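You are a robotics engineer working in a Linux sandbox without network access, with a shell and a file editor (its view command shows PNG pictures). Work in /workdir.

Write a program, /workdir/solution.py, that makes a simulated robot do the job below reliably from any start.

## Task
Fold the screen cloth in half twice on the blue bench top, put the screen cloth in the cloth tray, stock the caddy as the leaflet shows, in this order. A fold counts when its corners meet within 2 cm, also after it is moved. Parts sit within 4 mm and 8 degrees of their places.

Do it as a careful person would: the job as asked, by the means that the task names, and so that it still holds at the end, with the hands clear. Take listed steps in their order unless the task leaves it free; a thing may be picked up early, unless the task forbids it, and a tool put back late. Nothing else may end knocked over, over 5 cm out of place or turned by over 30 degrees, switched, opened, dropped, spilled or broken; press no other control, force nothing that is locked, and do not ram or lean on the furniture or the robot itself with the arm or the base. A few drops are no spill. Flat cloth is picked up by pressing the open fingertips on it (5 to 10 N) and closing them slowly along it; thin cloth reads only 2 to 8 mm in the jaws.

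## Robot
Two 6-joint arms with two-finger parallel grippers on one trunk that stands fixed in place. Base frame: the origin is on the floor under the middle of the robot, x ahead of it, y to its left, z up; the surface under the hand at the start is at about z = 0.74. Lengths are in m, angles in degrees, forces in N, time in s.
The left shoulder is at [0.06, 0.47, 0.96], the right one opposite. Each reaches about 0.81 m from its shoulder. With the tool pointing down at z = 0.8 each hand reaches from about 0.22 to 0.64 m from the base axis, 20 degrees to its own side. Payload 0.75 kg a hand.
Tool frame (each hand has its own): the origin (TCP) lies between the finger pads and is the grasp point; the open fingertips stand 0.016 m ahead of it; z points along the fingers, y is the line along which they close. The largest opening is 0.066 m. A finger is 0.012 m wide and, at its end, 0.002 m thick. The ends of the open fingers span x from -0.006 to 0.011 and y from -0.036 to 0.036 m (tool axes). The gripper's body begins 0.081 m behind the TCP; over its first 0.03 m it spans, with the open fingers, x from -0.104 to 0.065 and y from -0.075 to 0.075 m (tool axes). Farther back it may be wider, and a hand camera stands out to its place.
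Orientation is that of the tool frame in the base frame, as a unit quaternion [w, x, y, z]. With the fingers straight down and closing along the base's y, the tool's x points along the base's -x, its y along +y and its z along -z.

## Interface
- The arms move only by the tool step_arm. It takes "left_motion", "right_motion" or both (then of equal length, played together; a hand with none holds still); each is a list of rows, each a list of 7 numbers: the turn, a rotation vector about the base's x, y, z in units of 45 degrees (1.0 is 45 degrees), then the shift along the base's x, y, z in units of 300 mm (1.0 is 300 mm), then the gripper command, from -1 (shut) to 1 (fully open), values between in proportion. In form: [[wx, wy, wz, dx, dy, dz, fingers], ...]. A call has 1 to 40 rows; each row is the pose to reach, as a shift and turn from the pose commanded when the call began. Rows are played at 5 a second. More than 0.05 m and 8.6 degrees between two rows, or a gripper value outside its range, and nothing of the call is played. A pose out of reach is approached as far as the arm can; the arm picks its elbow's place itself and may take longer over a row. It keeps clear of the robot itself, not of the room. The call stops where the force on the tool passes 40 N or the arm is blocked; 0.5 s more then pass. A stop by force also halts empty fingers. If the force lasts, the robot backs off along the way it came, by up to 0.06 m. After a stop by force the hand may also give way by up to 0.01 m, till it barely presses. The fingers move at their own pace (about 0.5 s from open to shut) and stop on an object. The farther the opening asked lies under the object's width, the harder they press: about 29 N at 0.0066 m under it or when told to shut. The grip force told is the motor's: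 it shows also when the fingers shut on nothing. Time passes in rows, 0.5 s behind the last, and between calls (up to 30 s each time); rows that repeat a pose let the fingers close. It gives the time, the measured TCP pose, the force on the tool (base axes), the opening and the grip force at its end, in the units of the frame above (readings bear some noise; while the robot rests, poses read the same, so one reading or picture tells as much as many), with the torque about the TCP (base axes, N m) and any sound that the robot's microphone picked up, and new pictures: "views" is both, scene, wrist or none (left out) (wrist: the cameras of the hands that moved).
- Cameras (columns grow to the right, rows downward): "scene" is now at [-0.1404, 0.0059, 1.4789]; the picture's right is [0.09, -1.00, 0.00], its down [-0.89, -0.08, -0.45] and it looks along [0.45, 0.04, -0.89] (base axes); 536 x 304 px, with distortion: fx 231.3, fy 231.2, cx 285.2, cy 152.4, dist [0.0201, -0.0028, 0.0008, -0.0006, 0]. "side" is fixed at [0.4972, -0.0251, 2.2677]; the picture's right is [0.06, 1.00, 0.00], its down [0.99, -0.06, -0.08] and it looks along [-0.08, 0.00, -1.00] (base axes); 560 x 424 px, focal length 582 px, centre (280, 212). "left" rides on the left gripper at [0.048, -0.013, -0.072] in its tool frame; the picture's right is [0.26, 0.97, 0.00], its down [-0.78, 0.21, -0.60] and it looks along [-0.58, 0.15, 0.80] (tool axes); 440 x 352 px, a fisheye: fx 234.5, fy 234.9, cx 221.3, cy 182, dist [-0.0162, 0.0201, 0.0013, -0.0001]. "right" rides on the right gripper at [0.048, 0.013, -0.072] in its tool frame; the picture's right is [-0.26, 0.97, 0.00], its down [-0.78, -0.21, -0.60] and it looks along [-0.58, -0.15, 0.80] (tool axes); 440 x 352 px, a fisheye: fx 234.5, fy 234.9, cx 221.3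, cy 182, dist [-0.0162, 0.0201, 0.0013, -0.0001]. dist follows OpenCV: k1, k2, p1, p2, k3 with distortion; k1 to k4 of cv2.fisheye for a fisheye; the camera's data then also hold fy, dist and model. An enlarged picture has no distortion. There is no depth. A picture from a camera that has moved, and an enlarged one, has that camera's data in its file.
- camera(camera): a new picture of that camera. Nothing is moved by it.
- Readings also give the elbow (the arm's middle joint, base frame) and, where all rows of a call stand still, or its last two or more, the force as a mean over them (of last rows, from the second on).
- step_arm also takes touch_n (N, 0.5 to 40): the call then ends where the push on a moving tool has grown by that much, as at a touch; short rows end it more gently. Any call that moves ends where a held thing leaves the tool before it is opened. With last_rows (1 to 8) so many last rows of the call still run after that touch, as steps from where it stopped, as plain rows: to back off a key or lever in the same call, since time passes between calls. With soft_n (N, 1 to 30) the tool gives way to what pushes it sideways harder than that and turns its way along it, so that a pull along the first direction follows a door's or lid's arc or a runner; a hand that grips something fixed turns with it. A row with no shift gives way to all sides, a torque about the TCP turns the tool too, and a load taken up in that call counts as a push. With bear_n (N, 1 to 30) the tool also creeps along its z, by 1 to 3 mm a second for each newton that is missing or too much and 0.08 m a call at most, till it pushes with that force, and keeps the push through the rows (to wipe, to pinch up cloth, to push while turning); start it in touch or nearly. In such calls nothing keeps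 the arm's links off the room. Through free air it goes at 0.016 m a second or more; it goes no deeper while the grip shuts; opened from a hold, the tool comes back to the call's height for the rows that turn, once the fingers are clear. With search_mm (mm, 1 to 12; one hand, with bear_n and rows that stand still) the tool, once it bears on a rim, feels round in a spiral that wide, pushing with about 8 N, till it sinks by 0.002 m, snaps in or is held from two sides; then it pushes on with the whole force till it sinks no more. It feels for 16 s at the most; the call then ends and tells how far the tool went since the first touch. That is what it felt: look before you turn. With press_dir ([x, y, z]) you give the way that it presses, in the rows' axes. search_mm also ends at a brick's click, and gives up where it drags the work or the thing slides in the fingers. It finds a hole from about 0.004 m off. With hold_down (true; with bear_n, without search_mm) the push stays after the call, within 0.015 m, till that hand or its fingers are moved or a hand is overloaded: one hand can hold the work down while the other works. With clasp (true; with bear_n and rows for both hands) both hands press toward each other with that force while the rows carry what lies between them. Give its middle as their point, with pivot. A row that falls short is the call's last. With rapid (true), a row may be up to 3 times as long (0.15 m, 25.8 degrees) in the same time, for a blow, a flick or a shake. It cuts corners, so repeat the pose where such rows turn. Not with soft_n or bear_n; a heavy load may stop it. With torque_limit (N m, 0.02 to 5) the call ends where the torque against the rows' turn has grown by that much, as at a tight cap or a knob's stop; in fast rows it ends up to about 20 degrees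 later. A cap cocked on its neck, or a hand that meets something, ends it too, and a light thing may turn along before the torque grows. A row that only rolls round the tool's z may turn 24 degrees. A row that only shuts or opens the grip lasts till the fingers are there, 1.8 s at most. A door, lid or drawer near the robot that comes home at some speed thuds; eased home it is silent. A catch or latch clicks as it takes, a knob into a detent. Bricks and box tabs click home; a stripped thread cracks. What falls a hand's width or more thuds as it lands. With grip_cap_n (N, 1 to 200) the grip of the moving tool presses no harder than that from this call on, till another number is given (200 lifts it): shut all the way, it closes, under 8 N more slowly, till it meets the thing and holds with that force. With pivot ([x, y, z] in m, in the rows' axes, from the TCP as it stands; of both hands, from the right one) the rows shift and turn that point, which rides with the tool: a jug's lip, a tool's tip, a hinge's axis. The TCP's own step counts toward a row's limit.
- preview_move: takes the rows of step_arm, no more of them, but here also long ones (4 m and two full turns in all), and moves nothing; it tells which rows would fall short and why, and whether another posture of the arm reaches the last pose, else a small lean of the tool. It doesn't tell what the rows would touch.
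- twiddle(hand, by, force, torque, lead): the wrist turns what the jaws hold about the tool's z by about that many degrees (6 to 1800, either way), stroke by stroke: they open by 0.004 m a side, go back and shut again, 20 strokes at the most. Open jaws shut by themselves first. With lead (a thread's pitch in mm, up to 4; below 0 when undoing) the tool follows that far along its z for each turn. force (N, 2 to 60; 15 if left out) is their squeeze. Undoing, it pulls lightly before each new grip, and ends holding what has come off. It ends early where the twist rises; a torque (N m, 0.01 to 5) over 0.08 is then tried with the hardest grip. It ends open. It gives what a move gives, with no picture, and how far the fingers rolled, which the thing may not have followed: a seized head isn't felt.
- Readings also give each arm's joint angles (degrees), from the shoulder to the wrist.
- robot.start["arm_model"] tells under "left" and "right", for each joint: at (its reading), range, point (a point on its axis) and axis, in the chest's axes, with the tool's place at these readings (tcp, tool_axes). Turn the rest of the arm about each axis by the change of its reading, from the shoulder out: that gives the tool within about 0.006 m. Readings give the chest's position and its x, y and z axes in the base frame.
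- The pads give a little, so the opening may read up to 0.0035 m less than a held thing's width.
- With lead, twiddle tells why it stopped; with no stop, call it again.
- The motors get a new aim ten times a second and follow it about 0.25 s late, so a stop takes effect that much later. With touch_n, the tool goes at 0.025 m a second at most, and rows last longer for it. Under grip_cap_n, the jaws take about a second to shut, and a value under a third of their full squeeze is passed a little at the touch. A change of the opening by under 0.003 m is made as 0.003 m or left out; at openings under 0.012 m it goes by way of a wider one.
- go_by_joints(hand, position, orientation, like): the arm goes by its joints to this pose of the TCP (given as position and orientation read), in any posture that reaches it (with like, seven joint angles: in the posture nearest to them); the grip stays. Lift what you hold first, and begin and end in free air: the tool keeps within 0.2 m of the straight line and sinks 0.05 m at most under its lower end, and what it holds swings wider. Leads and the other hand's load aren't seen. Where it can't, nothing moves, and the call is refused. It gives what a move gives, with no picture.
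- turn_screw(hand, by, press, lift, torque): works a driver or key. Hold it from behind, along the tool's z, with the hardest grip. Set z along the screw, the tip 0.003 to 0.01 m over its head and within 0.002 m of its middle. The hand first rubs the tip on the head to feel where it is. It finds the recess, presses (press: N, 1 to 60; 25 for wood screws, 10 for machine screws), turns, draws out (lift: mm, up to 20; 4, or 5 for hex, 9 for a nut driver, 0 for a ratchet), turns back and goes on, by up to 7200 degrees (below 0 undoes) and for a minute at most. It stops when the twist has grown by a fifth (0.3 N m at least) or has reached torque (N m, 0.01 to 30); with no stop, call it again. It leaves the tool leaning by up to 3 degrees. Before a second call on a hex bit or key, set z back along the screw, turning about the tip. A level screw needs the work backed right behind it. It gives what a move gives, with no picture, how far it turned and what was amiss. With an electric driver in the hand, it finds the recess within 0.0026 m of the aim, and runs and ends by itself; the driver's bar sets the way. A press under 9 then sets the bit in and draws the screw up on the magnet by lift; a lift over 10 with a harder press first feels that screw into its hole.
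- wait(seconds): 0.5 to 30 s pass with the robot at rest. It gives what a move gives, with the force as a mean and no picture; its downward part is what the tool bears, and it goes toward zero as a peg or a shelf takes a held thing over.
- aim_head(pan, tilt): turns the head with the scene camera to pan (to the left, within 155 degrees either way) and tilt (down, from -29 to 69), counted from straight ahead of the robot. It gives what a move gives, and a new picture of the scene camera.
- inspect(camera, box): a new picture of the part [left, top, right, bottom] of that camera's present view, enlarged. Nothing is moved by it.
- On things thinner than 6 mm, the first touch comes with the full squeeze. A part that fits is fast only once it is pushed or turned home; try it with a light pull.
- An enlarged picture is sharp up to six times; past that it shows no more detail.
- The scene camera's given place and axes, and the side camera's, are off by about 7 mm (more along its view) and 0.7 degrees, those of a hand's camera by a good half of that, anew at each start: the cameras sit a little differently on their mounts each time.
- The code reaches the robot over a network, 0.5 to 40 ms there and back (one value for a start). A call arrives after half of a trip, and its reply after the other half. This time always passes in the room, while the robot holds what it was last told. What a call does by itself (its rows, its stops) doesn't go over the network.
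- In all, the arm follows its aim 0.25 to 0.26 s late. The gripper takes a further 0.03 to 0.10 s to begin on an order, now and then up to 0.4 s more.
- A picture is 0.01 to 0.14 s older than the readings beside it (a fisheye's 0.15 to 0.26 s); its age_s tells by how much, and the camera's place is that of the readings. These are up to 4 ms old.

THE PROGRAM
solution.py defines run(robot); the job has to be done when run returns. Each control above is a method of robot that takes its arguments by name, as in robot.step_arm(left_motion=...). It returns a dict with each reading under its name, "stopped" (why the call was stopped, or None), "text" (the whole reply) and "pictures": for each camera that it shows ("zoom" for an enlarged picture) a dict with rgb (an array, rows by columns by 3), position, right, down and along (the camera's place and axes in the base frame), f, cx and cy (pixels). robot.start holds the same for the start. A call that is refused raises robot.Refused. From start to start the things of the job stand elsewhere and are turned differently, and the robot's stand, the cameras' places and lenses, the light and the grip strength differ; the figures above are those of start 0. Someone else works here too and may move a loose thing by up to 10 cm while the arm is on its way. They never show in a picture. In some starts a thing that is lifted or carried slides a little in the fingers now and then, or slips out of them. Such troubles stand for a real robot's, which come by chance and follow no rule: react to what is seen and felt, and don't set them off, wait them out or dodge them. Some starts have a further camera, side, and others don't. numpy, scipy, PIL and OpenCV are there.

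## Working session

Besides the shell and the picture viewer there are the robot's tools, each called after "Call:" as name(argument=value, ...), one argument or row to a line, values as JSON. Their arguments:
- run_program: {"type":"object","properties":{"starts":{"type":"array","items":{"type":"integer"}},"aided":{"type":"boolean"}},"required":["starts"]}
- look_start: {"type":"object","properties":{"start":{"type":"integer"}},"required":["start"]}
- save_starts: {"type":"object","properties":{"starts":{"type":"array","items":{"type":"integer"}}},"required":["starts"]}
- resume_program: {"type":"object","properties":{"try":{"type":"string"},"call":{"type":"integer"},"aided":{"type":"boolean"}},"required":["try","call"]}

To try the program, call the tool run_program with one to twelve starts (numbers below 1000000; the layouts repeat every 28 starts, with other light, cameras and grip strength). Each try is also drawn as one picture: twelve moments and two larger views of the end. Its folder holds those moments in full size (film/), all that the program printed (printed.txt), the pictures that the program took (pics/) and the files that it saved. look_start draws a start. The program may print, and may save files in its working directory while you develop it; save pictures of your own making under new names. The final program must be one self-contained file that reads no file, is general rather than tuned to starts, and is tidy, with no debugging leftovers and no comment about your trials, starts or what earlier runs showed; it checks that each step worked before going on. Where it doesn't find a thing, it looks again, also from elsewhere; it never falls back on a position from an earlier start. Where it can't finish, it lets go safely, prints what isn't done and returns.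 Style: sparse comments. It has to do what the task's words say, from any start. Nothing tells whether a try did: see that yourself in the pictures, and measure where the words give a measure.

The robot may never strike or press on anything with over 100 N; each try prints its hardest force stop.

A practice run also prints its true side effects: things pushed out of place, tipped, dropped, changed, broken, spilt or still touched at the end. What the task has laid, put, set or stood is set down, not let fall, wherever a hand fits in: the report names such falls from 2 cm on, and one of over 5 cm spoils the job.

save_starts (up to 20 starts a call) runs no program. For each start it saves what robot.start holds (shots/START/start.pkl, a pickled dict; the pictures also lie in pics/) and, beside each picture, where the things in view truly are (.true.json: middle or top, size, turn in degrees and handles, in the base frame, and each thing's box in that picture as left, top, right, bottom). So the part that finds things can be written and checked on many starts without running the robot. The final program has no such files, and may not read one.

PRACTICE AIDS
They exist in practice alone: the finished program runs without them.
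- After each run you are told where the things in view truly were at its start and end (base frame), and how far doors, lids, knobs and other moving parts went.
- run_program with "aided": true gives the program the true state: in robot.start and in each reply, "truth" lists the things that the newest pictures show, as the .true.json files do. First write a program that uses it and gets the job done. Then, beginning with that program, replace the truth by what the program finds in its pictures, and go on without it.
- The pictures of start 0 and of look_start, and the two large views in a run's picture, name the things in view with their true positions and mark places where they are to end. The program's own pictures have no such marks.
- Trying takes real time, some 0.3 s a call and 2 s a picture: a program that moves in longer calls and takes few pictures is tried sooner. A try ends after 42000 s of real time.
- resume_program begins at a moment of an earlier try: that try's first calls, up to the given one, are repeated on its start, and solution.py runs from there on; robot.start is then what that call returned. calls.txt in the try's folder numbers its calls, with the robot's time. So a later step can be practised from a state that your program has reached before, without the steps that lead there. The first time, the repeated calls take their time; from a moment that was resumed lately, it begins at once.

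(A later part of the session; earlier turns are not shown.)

Call:
run_program(
  starts=[625,626,627,628,629,630,631,632,633,634,635,636],
)

```text
start 625: the program ran to its end; ended at 455 s after 282 calls; force stops 0; side effects: none; picture: runs/325_start625/film.png
truly, at the start (base frame, m): screen cloth middle [0.484, 0.059, 0.741], its own corners [[0.342, 0.216, 0.741], [0.327, -0.082, 0.741], [0.625, -0.092, 0.742], [0.638, 0.196, 0.741]], 100% lying open; blue bench top top [0.585, 0.025, 0.74], turned -90.0 degrees; cloth tray inside top [0.435, 0.36, 0.744], turned -90.0 degrees; cleaning caddy middle [0.507, -0.409, 0.754], turned -89.0 degrees; solvent bottle middle [0.352, -0.357, 0.793], turned -1.0 degrees; screen spray middle [0.339, -0.222, 0.794], turned 50.0 degrees; finger cot tube middle [0.291, -0.343, 0.775], turned -10.0 degrees; air blower middle [0.602, -0.226, 0.794], turned 103.0 degrees; swab tube middle [0.274, -0.485, 0.783], turned -42.0 degrees; lens brush middle [0.284, -0.113, 0.78], turned 97.0 degrees; inspection torch middle [0.351, -0.512, 0.782], turned 6.0 degrees; sticker tub middle [0.36, -0.143, 0.769], turned -89.0 degrees; cloth tray middle [0.435, 0.36, 0.752], turned -90.0 degrees
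truly, at the end (base frame, m): screen cloth middle [0.431, 0.374, 0.748], its own corners [[0.498, 0.302, 0.747], [0.491, 0.292, 0.756], [0.489, 0.296, 0.76], [0.494, 0.307, 0.745]], 26% lying open; blue bench top top [0.585, 0.025, 0.74], turned -90.0 degrees; cloth tray inside top [0.435, 0.36, 0.744], turned -90.0 degrees; cleaning caddy middle [0.507, -0.409, 0.754], turned -89.0 degrees; solvent bottle middle [0.536, -0.32, 0.798], turned 35.0 degrees; screen spray middle [0.538, -0.38, 0.799], turned 18.0 degrees; finger cot tube middle [0.538, -0.434, 0.78], turned 15.0 degrees; air blower middle [0.541, -0.495, 0.799], turned 75.0 degrees; swab tube middle [0.472, -0.323, 0.788], turned -18.0 degrees; lens brush middle [0.472, -0.382, 0.785], turned 111.0 degrees; inspection torch middle [0.474, -0.435, 0.787], turned 19.0 degrees; sticker tub middle [0.474, -0.496, 0.774], turned -140.0 degrees; cloth tray middle [0.435, 0.36, 0.752], turned -90.0 degrees; red lead middle [0.392, -0.915, 0.742]

start 626: the program ran to its end; ended at 469 s after 292 calls; force stops 0; side effects: none; picture: runs/325_start626/film.png
truly, at the start (base frame, m): screen cloth middle [0.427, 0.119, 0.741], its own corners [[0.254, 0.241, 0.741], [0.304, -0.053, 0.741], [0.598, 0.002, 0.742], [0.548, 0.286, 0.741]], 100% lying open; blue bench top top [0.585, 0.075, 0.74], turned -90.0 degrees; cloth tray inside top [0.435, 0.41, 0.744], turned -90.0 degrees; cleaning caddy middle [0.546, -0.3, 0.754], turned 111.0 degrees; solvent bottle middle [0.306, -0.212, 0.793], turned 126.0 degrees; screen spray middle [0.442, -0.128, 0.794], turned 157.0 degrees; finger cot tube middle [0.386, -0.201, 0.775], turned 99.0 degrees; air blower middle [0.305, -0.398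, 0.794], turned 1.0 degrees; swab tube middle [0.361, -0.3, 0.783], turned -80.0 degrees; lens brush middle [0.324, -0.114, 0.78], turned -101.0 degrees; inspection torch middle [0.319, -0.469, 0.782], turned -78.0 degrees; sticker tub middle [0.269, -0.044, 0.769], turned -130.0 degrees; cloth tray middle [0.435, 0.41, 0.752], turned -90.0 degrees
truly, at the end (base frame, m): screen cloth middle [0.436, 0.432, 0.748], its own corners [[0.507, 0.361, 0.747], [0.502, 0.357, 0.757], [0.5, 0.361, 0.76], [0.503, 0.364, 0.745]], 26% lying open; blue bench top top [0.585, 0.075, 0.74], turned -90.0 degrees; cloth tray inside top [0.435, 0.41, 0.744], turned -90.0 degrees; cleaning caddy middle [0.546, -0.3, 0.754], turned 111.0 degrees; solvent bottle middle [0.55, -0.394, 0.798], turned 50.0 degrees; screen spray middle [0.527, -0.339, 0.799], turned 132.0 degrees; finger cot tube middle [0.508, -0.287, 0.78], turned 142.0 degrees; air blower middle [0.486, -0.23, 0.799], turned 64.0 degrees; swab tube middle [0.61, -0.369, 0.788], turned -96.0 degrees; lens brush middle [0.588, -0.316, 0.785], turned 161.0 degrees; inspection torch middle [0.569, -0.263, 0.787], turned -58.0 degrees; sticker tub middle [0.547, -0.208, 0.774], turned -164.0 degrees; cloth tray middle [0.435, 0.41, 0.752], turned -90.0 degrees; red lead middle [0.392, -0.865, 0.742]; red power plug middle [0.54, -0.83, 0.745], turned -90.0 degrees

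start 627: the program ran to its end; ended at 446 s after 276 calls; force stops 0; side effects: none; picture: runs/325_start627/film.png
truly, at the start (base frame, m): screen cloth middle [0.395, 0.195, 0.741], its own corners [[0.235, 0.333, 0.741], [0.256, 0.036, 0.741], [0.554, 0.062, 0.742], [0.531, 0.35, 0.741]], 100% lying open; blue bench top top [0.535, 0.175, 0.74], turned -90.0 degrees; cloth tray inside top [0.385, 0.51, 0.744], turned -90.0 degrees; cleaning caddy middle [0.422, -0.049, 0.754], turned -177.0 degrees; solvent bottle middle [0.464, -0.297, 0.793], turned -41.0 degrees; screen spray middle [0.249, -0.109, 0.794], turned -102.0 degrees; finger cot tube middle [0.285, -0.393, 0.775], turned -169.0 degrees; air blower middle [0.25, -0.183, 0.794], turned -151.0 degrees; swab tube middle [0.261, -0.28, 0.783], turned -174.0 degrees; lens brush middle [0.224, -0.006, 0.78], turned 94.0 degrees; inspection torch middle [0.389, -0.315, 0.782], turned -103.0 degrees; sticker tub middle [0.361, -0.199, 0.769], turned 160.0 degrees; leaflet middle [0.702, -0.071, 0.873], turned -94.0 degrees; cloth tray middle [0.385, 0.51, 0.752], turned -90.0 degrees
truly, at the end (base frame, m): screen cloth middle [0.379, 0.516, 0.749], its own corners [[0.463, 0.456, 0.745], [0.452, 0.449, 0.761], [0.455, 0.464, 0.759], [0.443, 0.45, 0.746]], 26% lying open; blue bench top top [0.535, 0.175, 0.74], turned -90.0 degrees; cloth tray inside top [0.385, 0.51, 0.744], turned -90.0 degrees; cleaning caddy middle [0.422, -0.049, 0.754], turned -177.0 degrees; solvent bottle middle [0.512, -0.076, 0.798], turned -44.0 degrees; screen spray middle [0.452, -0.078, 0.799], turned -120.0 degrees; finger cot tube middle [0.4, -0.082, 0.78], turned -160.0 degrees;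 air blower middle [0.338, -0.084, 0.799], turned -134.0 degrees; swab tube middle [0.509, -0.011, 0.788], turned 117.0 degrees; lens brush middle [0.45, -0.013, 0.785], turned -56.0 degrees; inspection torch middle [0.395, -0.017, 0.787], turned -74.0 degrees; sticker tub middle [0.336, -0.018, 0.774], turned 177.0 degrees; cloth tray middle [0.385, 0.51, 0.752], turned -90.0 degrees; red lead middle [0.342, -0.765, 0.742]; red power plug middle [0.49, -0.73, 0.745], turned -90.0 degrees; red usb plug middle [0.488, -0.8, 0.744], turned -90.0 degrees

start 628: the program ran to its end; ended at 476 s after 303 calls; force stops 0; side effects: none; picture: runs/325_start628/film.png
truly, at the start (base frame, m): screen cloth middle [0.349, 0.152, 0.741], its own corners [[0.192, 0.293, 0.741], [0.207, -0.004, 0.741], [0.505, 0.016, 0.742], [0.488, 0.304, 0.741]], 100% lying open; blue bench top top [0.535, 0.125, 0.74], turned -90.0 degrees; cloth tray inside top [0.385, 0.46, 0.744], turned -90.0 degrees; cleaning caddy middle [0.508, -0.132, 0.754], turned -95.0 degrees; solvent bottle middle [0.233, -0.319, 0.793], turned -108.0 degrees; screen spray middle [0.429, -0.371, 0.794], turned -19.0 degrees; finger cot tube middle [0.327, -0.307, 0.775], turned -68.0 degrees; air blower middle [0.236, -0.238, 0.794], turned 32.0 degrees; swab tube middle [0.372, -0.219, 0.783], turned -176.0 degrees; lens brush middle [0.336, -0.16, 0.78], turned -105.0 degrees; inspection torch middle [0.222, -0.15, 0.782], turned -155.0 degrees; sticker tub middle [0.344, -0.044, 0.769], turned -70.0 degrees; leaflet middle [0.711, -0.136, 0.873], turned -91.0 degrees
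truly, at the end (base frame, m): screen cloth middle [0.378, 0.469, 0.748], its own corners [[0.454, 0.402, 0.746], [0.449, 0.398, 0.757], [0.449, 0.411, 0.76], [0.447, 0.402, 0.745]], 26% lying open; blue bench top top [0.535, 0.125, 0.74], turned -90.0 degrees; cloth tray inside top [0.385, 0.46, 0.744], turned -90.0 degrees; cleaning caddy middle [0.508, -0.132, 0.754], turned -95.0 degrees; solvent bottle middle [0.546, -0.047, 0.798], turned 162.0 degrees; screen spray middle [0.541, -0.107, 0.799], turned 4.0 degrees; finger cot tube middle [0.537, -0.159, 0.78], turned 14.0 degrees; air blower middle [0.532, -0.22, 0.799], turned 47.0 degrees; swab tube middle [0.481, -0.042, 0.788], turned -169.0 degrees; lens brush middle [0.476, -0.101, 0.785], turned -131.0 degrees; inspection torch middle [0.473, -0.155, 0.787], turned -121.0 degrees; sticker tub middle [0.467, -0.216, 0.774], turned -92.0 degrees; cloth tray middle [0.385, 0.46, 0.752], turned -90.0 degrees; red lead middle [0.342, -0.815, 0.742]; red power plug middle [0.49, -0.78, 0.745], turned -90.0 degrees; red usb plug middle [0.488, -0.85, 0.744], turned -90.0 degrees

start 629: the program ran to its end; ended at 510 s after 341 calls; force stops 0; side effects: none; picture: runs/325_start629/film.png
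truly, at the start (base frame, m): screen cloth middle [0.431, 0.151, 0.741], its own corners [[0.252, 0.264, 0.741], [0.317, -0.027, 0.741], [0.608, 0.043, 0.742], [0.543, 0.324, 0.741]], 100% lying open; blue bench top top [0.535, 0.125, 0.74], turned -90.0 degrees; cloth tray inside top [0.385, 0.46, 0.744], turned -90.0 degrees; cleaning caddy middle [0.472, -0.172, 0.754], turned -92.0 degrees; solvent bottle middle [0.342, -0.077, 0.793], turned -86.0 degrees; screen spray middle [0.338, -0.431, 0.794], turned -49.0 degrees; finger cot tube middle [0.345, -0.168, 0.775], turned -21.0 degrees; air blower middle [0.256, -0.334, 0.794], turned 72.0 degrees; swab tube middle [0.23, -0.096, 0.783], turned 22.0 degrees; lens brush middle [0.288, -0.23, 0.78], turned -86.0 degrees; inspection torch middle [0.328, -0.281, 0.782], turned 94.0 degrees; sticker tub middle [0.421, -0.399, 0.769], turned 11.0 degrees; leaflet middle [0.735, -0.096, 0.873], turned -96.0 degrees
truly, at the end (base frame, m): screen cloth middle [0.39, 0.491, 0.748], its own corners [[0.462, 0.423, 0.746], [0.456, 0.419, 0.749], [0.463, 0.431, 0.758], [0.455, 0.426, 0.745]], 27% lying open; blue bench top top [0.535, 0.125, 0.74], turned -90.0 degrees; cloth tray inside top [0.385, 0.46, 0.744], turned -90.0 degrees; cleaning caddy middle [0.472, -0.172, 0.754], turned -92.0 degrees; solvent bottle middle [0.506, -0.087, 0.798], turned -70.0 degrees; screen spray middle [0.503, -0.146, 0.799], turned -21.0 degrees; finger cot tube middle [0.502, -0.2, 0.78], turned -1.0 degrees; air blower middle [0.499, -0.26, 0.799], turned 64.0 degrees; swab tube middle [0.441, -0.084, 0.788], turned 42.0 degrees; lens brush middle [0.439, -0.142, 0.785], turned -62.0 degrees; inspection torch middle [0.436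, -0.196, 0.787], turned 93.0 degrees; sticker tub middle [0.435, -0.257, 0.774], turned 29.0 degrees; cloth tray middle [0.385, 0.46, 0.752], turned -90.0 degrees; red lead middle [0.342, -0.815, 0.742]; red power plug middle [0.49, -0.78, 0.745], turned -90.0 degrees; red usb plug middle [0.488, -0.85, 0.744], turned -90.0 degrees

start 630: the program ran to its end; ended at 503 s after 313 calls; force stops 0; side effects: none; picture: runs/325_start630/film.png
truly, at the start (base frame, m): screen cloth middle [0.368, 0.153, 0.741], its own corners [[0.193, 0.272, 0.741], [0.248, -0.021, 0.741], [0.541, 0.039, 0.742], [0.486, 0.322, 0.741]], 100% lying open; blue bench top top [0.535, 0.125, 0.74], turned -90.0 degrees; cloth tray inside top [0.385, 0.46, 0.744], turned -90.0 degrees; cleaning caddy middle [0.511, -0.208, 0.754], turned -101.0 degrees; solvent bottle middle [0.384, -0.248, 0.793], turned -149.0 degrees; screen spray middle [0.277, -0.182, 0.794], turned -45.0 degrees; finger cot tube middle [0.344, -0.182, 0.775], turned 98.0 degrees; air blower middle [0.362, -0.045, 0.794], turned 105.0 degrees; swab tube middle [0.209, -0.012, 0.783], turned 150.0 degrees; lens brush middle [0.224, -0.096, 0.78], turned -2.0 degrees; inspection torch middle [0.318, -0.275, 0.782], turned 176.0 degrees; sticker tub middle [0.383, -0.396, 0.769], turned -143.0 degrees; leaflet middle [0.724, -0.099, 0.873], turned -86.0 degrees
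truly, at the end (base frame, m): screen cloth middle [0.383, 0.48, 0.748], its own corners [[0.452, 0.407, 0.746], [0.447, 0.404, 0.757], [0.449, 0.413, 0.76], [0.447, 0.41, 0.745]], 26% lying open; blue bench top top [0.535, 0.125, 0.74], turned -90.0 degrees; cloth tray inside top [0.385, 0.46, 0.744], turned -90.0 degrees; cleaning caddy middle [0.511, -0.208, 0.754], turned -101.0 degrees; solvent bottle middle [0.557, -0.128, 0.798], turned -119.0 degrees; screen spray middle [0.545, -0.184, 0.799], turned -67.0 degrees; finger cot tube middle [0.536, -0.239, 0.78], turned 109.0 degrees; air blower middle [0.527, -0.298, 0.799], turned 68.0 degrees; swab tube middle [0.493, -0.114, 0.788], turned -73.0 degrees; lens brush middle [0.483, -0.173, 0.785], turned 53.0 degrees; inspection torch middle [0.473, -0.226, 0.787], turned 171.0 degrees; sticker tub middle [0.463, -0.285, 0.774], turned -131.0 degrees; cloth tray middle [0.385, 0.46, 0.752], turned -90.0 degrees; red lead middle [0.342, -0.815, 0.742]; red power plug middle [0.49, -0.78, 0.745], turned -90.0 degrees; red usb plug middle [0.488, -0.85, 0.744], turned -90.0 degrees

start 631: the program ran to its end; ended at 498 s after 318 calls; force stops 0; side effects: none; picture: runs/325_start631/film.png
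truly, at the start (base frame, m): screen cloth middle [0.467, 0.057, 0.741], its own corners [[0.309, 0.198, 0.741], [0.325, -0.1, 0.741], [0.623, -0.079, 0.742], [0.606, 0.209, 0.741]], 100% lying open; blue bench top top [0.585, 0.025, 0.74], turned -90.0 degrees; cloth tray inside top [0.435, 0.36, 0.744], turned -90.0 degrees; cleaning caddy middle [0.585, -0.282, 0.754], turned -89.0 degrees; solvent bottle middle [0.546, -0.467, 0.793], turned 120.0 degrees; screen spray middle [0.347, -0.14, 0.794], turned -118.0 degrees; finger cot tube middle [0.433, -0.196, 0.775], turned -109.0 degrees; air blower middle [0.339, -0.456, 0.794], turned -77.0 degrees; swab tube middle [0.383, -0.323, 0.783], turned 75.0 degrees; lens brush middle [0.282, -0.282, 0.78], turned -89.0 degrees; inspection torch middle [0.331, -0.317, 0.782], turned 164.0 degrees; sticker tub middle [0.282, -0.205, 0.769], turned 43.0 degrees; cloth tray middle [0.435, 0.36, 0.752], turned -90.0 degrees
truly, at the end (base frame, m): screen cloth middle [0.43, 0.378, 0.748], its own corners [[0.505, 0.307, 0.747], [0.492, 0.302, 0.748], [0.493, 0.309, 0.761], [0.501, 0.311, 0.745]], 27% lying open; blue bench top top [0.585, 0.025, 0.74], turned -90.0 degrees; cloth tray inside top [0.435, 0.36, 0.744], turned -90.0 degrees; cleaning caddy middle [0.585, -0.282, 0.754], turned -89.0 degrees; solvent bottle middle [0.614, -0.193, 0.798], turned 116.0 degrees; screen spray middle [0.615, -0.251, 0.799], turned -146.0 degrees; finger cot tube middle [0.617, -0.306, 0.78], turned -90.0 degrees; air blower middle [0.618, -0.367, 0.799], turned -131.0 degrees; swab tube middle [0.55, -0.195, 0.788], turned 80.0 degrees; lens brush middle [0.551, -0.254, 0.785], turned -56.0 degrees; inspection torch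 middle [0.552, -0.307, 0.787], turned 153.0 degrees; sticker tub middle [0.553, -0.368, 0.774], turned 5.0 degrees; cloth tray middle [0.435, 0.36, 0.752], turned -90.0 degrees; red lead middle [0.392, -0.915, 0.742]

start 632: the program ran to its end; ended at 450 s after 289 calls; force stops 0; side effects: none; picture: runs/325_start632/film.png
truly, at the start (base frame, m): screen cloth middle [0.413, 0.089, 0.741], its own corners [[0.252, 0.225, 0.741], [0.276, -0.071, 0.741], [0.573, -0.042, 0.742], [0.548, 0.245, 0.741]], 100% lying open; blue bench top top [0.585, 0.075, 0.74], turned -90.0 degrees; cloth tray inside top [0.435, 0.41, 0.744], turned -90.0 degrees; cleaning caddy middle [0.533, -0.369, 0.754], turned 97.0 degrees; solvent bottle middle [0.293, -0.338, 0.793], turned -163.0 degrees; screen spray middle [0.26, -0.239, 0.794], turned -27.0 degrees; finger cot tube middle [0.279, -0.181, 0.775], turned -73.0 degrees; air blower middle [0.379, -0.098, 0.794], turned 19.0 degrees; swab tube middle [0.403, -0.449, 0.783], turned -125.0 degrees; lens brush middle [0.349, -0.46, 0.78], turned -29.0 degrees; inspection torch middle [0.447, -0.131, 0.782], turned 4.0 degrees; sticker tub middle [0.381, -0.336, 0.769], turned -53.0 degrees; cloth tray middle [0.435, 0.41, 0.752], turned -90.0 degrees
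truly, at the end (base frame, m): screen cloth middle [0.433, 0.434, 0.748], its own corners [[0.504, 0.363, 0.747], [0.497, 0.359, 0.757], [0.499, 0.367, 0.759], [0.498, 0.365, 0.745]], 26% lying open; blue bench top top [0.585, 0.075, 0.74], turned -90.0 degrees; cloth tray inside top [0.435, 0.41, 0.744], turned -90.0 degrees; cleaning caddy middle [0.533, -0.369, 0.754], turned 97.0 degrees; solvent bottle middle [0.512, -0.46, 0.798], turned 120.0 degrees; screen spray middle [0.506, -0.401, 0.799], turned -69.0 degrees; finger cot tube middle [0.5, -0.348, 0.78], turned -58.0 degrees; air blower middle [0.493, -0.286, 0.799], turned 22.0 degrees; swab tube middle [0.577, -0.451, 0.788], turned -127.0 degrees; lens brush middle [0.57, -0.394, 0.785], turned -95.0 degrees; inspection torch middle [0.564, -0.34, 0.787], turned -19.0 degrees; sticker tub middle [0.558, -0.28, 0.774], turned -55.0 degrees; cloth tray middle [0.435, 0.41, 0.752], turned -90.0 degrees; red lead middle [0.392, -0.865, 0.742]; red power plug middle [0.54, -0.83, 0.745], turned -90.0 degrees

start 633: the program ran to its end; ended at 498 s after 333 calls; force stops 0; side effects: none; picture: runs/325_start633/film.png
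truly, at the start (base frame, m): screen cloth middle [0.397, 0.068, 0.741], its own corners [[0.251, 0.221, 0.741], [0.243, -0.077, 0.741], [0.542, -0.08, 0.742], [0.548, 0.209, 0.741]], 100% lying open; blue bench top top [0.535, 0.025, 0.74], turned -90.0 degrees; cloth tray inside top [0.385, 0.36, 0.744], turned -90.0 degrees; cleaning caddy middle [0.518, -0.411, 0.754], turned -89.0 degrees; solvent bottle middle [0.387, -0.519, 0.793], turned 156.0 degrees; screen spray middle [0.293, -0.296, 0.794], turned 68.0 degrees; finger cot tube middle [0.39, -0.396, 0.775], turned -9.0 degrees; air blower middle [0.233, -0.199, 0.794], turned 111.0 degrees; swab tube middle [0.442, -0.143, 0.783], turned 63.0 degrees; lens brush middle [0.293, -0.406, 0.78], turned -78.0 degrees; inspection torch middle [0.352, -0.225, 0.782], turned -46.0 degrees; sticker tub middle [0.233, -0.339, 0.769], turned -1.0 degrees; cloth tray middle [0.385, 0.36, 0.752], turned -90.0 degrees
truly, at the end (base frame, m): screen cloth middle [0.382, 0.384, 0.748], its own corners [[0.448, 0.313, 0.747], [0.442, 0.328, 0.748], [0.443, 0.319, 0.763], [0.444, 0.316, 0.745]], 26% lying open; blue bench top top [0.535, 0.025, 0.74], turned -90.0 degrees; cloth tray inside top [0.385, 0.36, 0.744], turned -90.0 degrees; cleaning caddy middle [0.518, -0.411, 0.754], turned -89.0 degrees; solvent bottle middle [0.548, -0.322, 0.798], turned -138.0 degrees; screen spray middle [0.549, -0.381, 0.799], turned 42.0 degrees; finger cot tube middle [0.548, -0.434, 0.78], turned 32.0 degrees; air blower middle [0.549, -0.497, 0.799], turned 92.0 degrees; swab tube middle [0.483, -0.323, 0.788], turned 42.0 degrees; lens brush middle [0.483, -0.382, 0.785], turned -22.0 degrees; inspection torch middle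 [0.484, -0.437, 0.787], turned -81.0 degrees; sticker tub middle [0.485, -0.496, 0.774], turned -21.0 degrees; cloth tray middle [0.385, 0.36, 0.752], turned -90.0 degrees; red lead middle [0.342, -0.915, 0.742]; red power plug middle [0.49, -0.88, 0.745], turned -90.0 degrees

start 634: the program ran to its end; ended at 574 s after 352 calls; force stops 0; side effects: none; picture: runs/325_start634/film.png
truly, at the start (base frame, m): screen cloth middle [0.49, 0.107, 0.741], its own corners [[0.335, 0.251, 0.741], [0.345, -0.046, 0.741], [0.644, -0.032, 0.742], [0.632, 0.257, 0.741]], 100% lying open; blue bench top top [0.585, 0.075, 0.74], turned -90.0 degrees; cloth tray inside top [0.435, 0.41, 0.744], turned -90.0 degrees; cleaning caddy middle [0.569, -0.259, 0.754], turned -99.0 degrees; solvent bottle middle [0.334, -0.462, 0.793], turned -127.0 degrees; screen spray middle [0.4, -0.434, 0.794], turned -120.0 degrees; finger cot tube middle [0.354, -0.286, 0.775], turned -148.0 degrees; air blower middle [0.296, -0.357, 0.794], turned 49.0 degrees; swab tube middle [0.342, -0.114, 0.783], turned -29.0 degrees; lens brush middle [0.455, -0.205, 0.78], turned 36.0 degrees; inspection torch middle [0.454, -0.121, 0.782], turned -91.0 degrees; sticker tub middle [0.39, -0.174, 0.769], turned -39.0 degrees; leaflet middle [0.784, -0.17, 0.873], turned -87.0 degrees
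truly, at the end (base frame, m): screen cloth middle [0.431, 0.422, 0.749], its own corners [[0.495, 0.344, 0.745], [0.496, 0.338, 0.747], [0.498, 0.347, 0.75], [0.474, 0.352, 0.745]], 27% lying open; blue bench top top [0.585, 0.075, 0.74], turned -90.0 degrees; cloth tray inside top [0.435, 0.41, 0.744], turned -90.0 degrees; cleaning caddy middle [0.569, -0.259, 0.754], turned -99.0 degrees; solvent bottle middle [0.613, -0.177, 0.798], turned 139.0 degrees; screen spray middle [0.605, -0.235, 0.799], turned -101.0 degrees; finger cot tube middle [0.597, -0.288, 0.78], turned -131.0 degrees; air blower middle [0.586, -0.347, 0.799], turned 36.0 degrees; swab tube middle [0.549, -0.167, 0.788], turned -48.0 degrees; lens brush middle [0.541, -0.226, 0.785], turned 60.0 degrees; inspection torch middle [0.532, -0.278, 0.787], turned -110.0 degrees; sticker tub middle [0.523, -0.338, 0.774], turned -55.0 degrees; cloth tray middle [0.435, 0.41, 0.752], turned -90.0 degrees; red lead middle [0.392, -0.865, 0.742]; red power plug middle [0.54, -0.83, 0.745], turned -90.0 degrees

start 635: the program ran to its end; ended at 534 s after 347 calls; force stops 0; side effects: none; picture: runs/325_start635/film.png
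truly, at the start (base frame, m): screen cloth middle [0.407, 0.12, 0.741], its own corners [[0.243, 0.253, 0.741], [0.273, -0.043, 0.741], [0.57, -0.008, 0.742], [0.539, 0.279, 0.741]], 100% lying open; blue bench top top [0.585, 0.075, 0.74], turned -90.0 degrees; cloth tray inside top [0.435, 0.41, 0.744], turned -90.0 degrees; cleaning caddy middle [0.554, -0.308, 0.754], turned -65.0 degrees; solvent bottle middle [0.398, -0.307, 0.793], turned 50.0 degrees; screen spray middle [0.264, -0.337, 0.794], turned -171.0 degrees; finger cot tube middle [0.329, -0.388, 0.775], turned 166.0 degrees; air blower middle [0.293, -0.264, 0.794], turned 148.0 degrees; swab tube middle [0.291, -0.1, 0.783], turned -156.0 degrees; lens brush middle [0.447, -0.135, 0.78], turned -152.0 degrees; inspection torch middle [0.368, -0.442, 0.782], turned 43.0 degrees; sticker tub middle [0.385, -0.114, 0.769], turned -142.0 degrees
truly, at the end (base frame, m): screen cloth middle [0.451, 0.401, 0.748], its own corners [[0.519, 0.357, 0.747], [0.511, 0.318, 0.745], [0.515, 0.33, 0.755], [0.518, 0.34, 0.745]], 27% lying open; blue bench top top [0.585, 0.075, 0.74], turned -90.0 degrees; cloth tray inside top [0.435, 0.41, 0.744], turned -90.0 degrees; cleaning caddy middle [0.554, -0.308, 0.754], turned -65.0 degrees; solvent bottle middle [0.544, -0.216, 0.798], turned 102.0 degrees; screen spray middle [0.568, -0.268, 0.799], turned 177.0 degrees; finger cot tube middle [0.591, -0.316, 0.78], turned 106.0 degrees; air blower middle [0.617, -0.372, 0.799], turned 117.0 degrees; swab tube middle [0.485, -0.243, 0.788], turned 174.0 degrees; lens brush middle [0.511, -0.296, 0.785], turned 119.0 degrees; inspection torch middle [0.534, -0.344, 0.787], turned 54.0 degrees; sticker tub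 middle [0.56, -0.4, 0.774], turned -161.0 degrees; cloth tray middle [0.435, 0.41, 0.752], turned -90.0 degrees; red lead middle [0.392, -0.865, 0.742]; red power plug middle [0.54, -0.83, 0.745], turned -90.0 degrees

start 636: the program ran to its end; ended at 439 s after 267 calls; force stops 0; side effects: none; picture: runs/325_start636/film.png
truly, at the start (base frame, m): screen cloth middle [0.37, 0.07, 0.741], its own corners [[0.224, 0.223, 0.741], [0.217, -0.075, 0.741], [0.515, -0.077, 0.742], [0.52, 0.211, 0.741]], 100% lying open; blue bench top top [0.535, 0.025, 0.74], turned -90.0 degrees; cloth tray inside top [0.385, 0.36, 0.744], turned -90.0 degrees; cleaning caddy middle [0.467, -0.262, 0.754], turned 93.0 degrees; solvent bottle middle [0.257, -0.424, 0.793], turned 174.0 degrees; screen spray middle [0.313, -0.15, 0.794], turned 85.0 degrees; finger cot tube middle [0.232, -0.357, 0.775], turned 167.0 degrees; air blower middle [0.338, -0.209, 0.794], turned -83.0 degrees; swab tube middle [0.231, -0.295, 0.783], turned 140.0 degrees; lens brush middle [0.286, -0.298, 0.78], turned 160.0 degrees; inspection torch middle [0.346, -0.378, 0.782], turned -127.0 degrees; sticker tub middle [0.342, -0.321, 0.769], turned -13.0 degrees; leaflet middle [0.695, -0.257, 0.873], turned -85.0 degrees
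truly, at the end (base frame, m): screen cloth middle [0.382, 0.384, 0.748], its own corners [[0.452, 0.312, 0.747], [0.447, 0.309, 0.756], [0.449, 0.316, 0.759], [0.447, 0.315, 0.745]], 26% lying open; blue bench top top [0.535, 0.025, 0.74], turned -90.0 degrees; cloth tray inside top [0.385, 0.36, 0.744], turned -90.0 degrees; cleaning caddy middle [0.467, -0.262, 0.754], turned 93.0 degrees; solvent bottle middle [0.443, -0.352, 0.798], turned -142.0 degrees; screen spray middle [0.439, -0.293, 0.799], turned 48.0 degrees; finger cot tube middle [0.434, -0.239, 0.78], turned -85.0 degrees; air blower middle [0.433, -0.178, 0.799], turned -88.0 degrees; swab tube middle [0.507, -0.348, 0.788], turned 139.0 degrees; lens brush middle [0.503, -0.29, 0.785], turned -146.0 degrees; inspection torch middle [0.5, -0.235, 0.787], turned -117.0 degrees; sticker tub middle [0.497, -0.175, 0.774], turned 72.0 degrees; cloth tray middle [0.385, 0.36, 0.752], turned -90.0 degrees; red lead middle [0.342, -0.915, 0.742]; red power plug middle [0.49, -0.88, 0.745], turned -90.0 degrees
```

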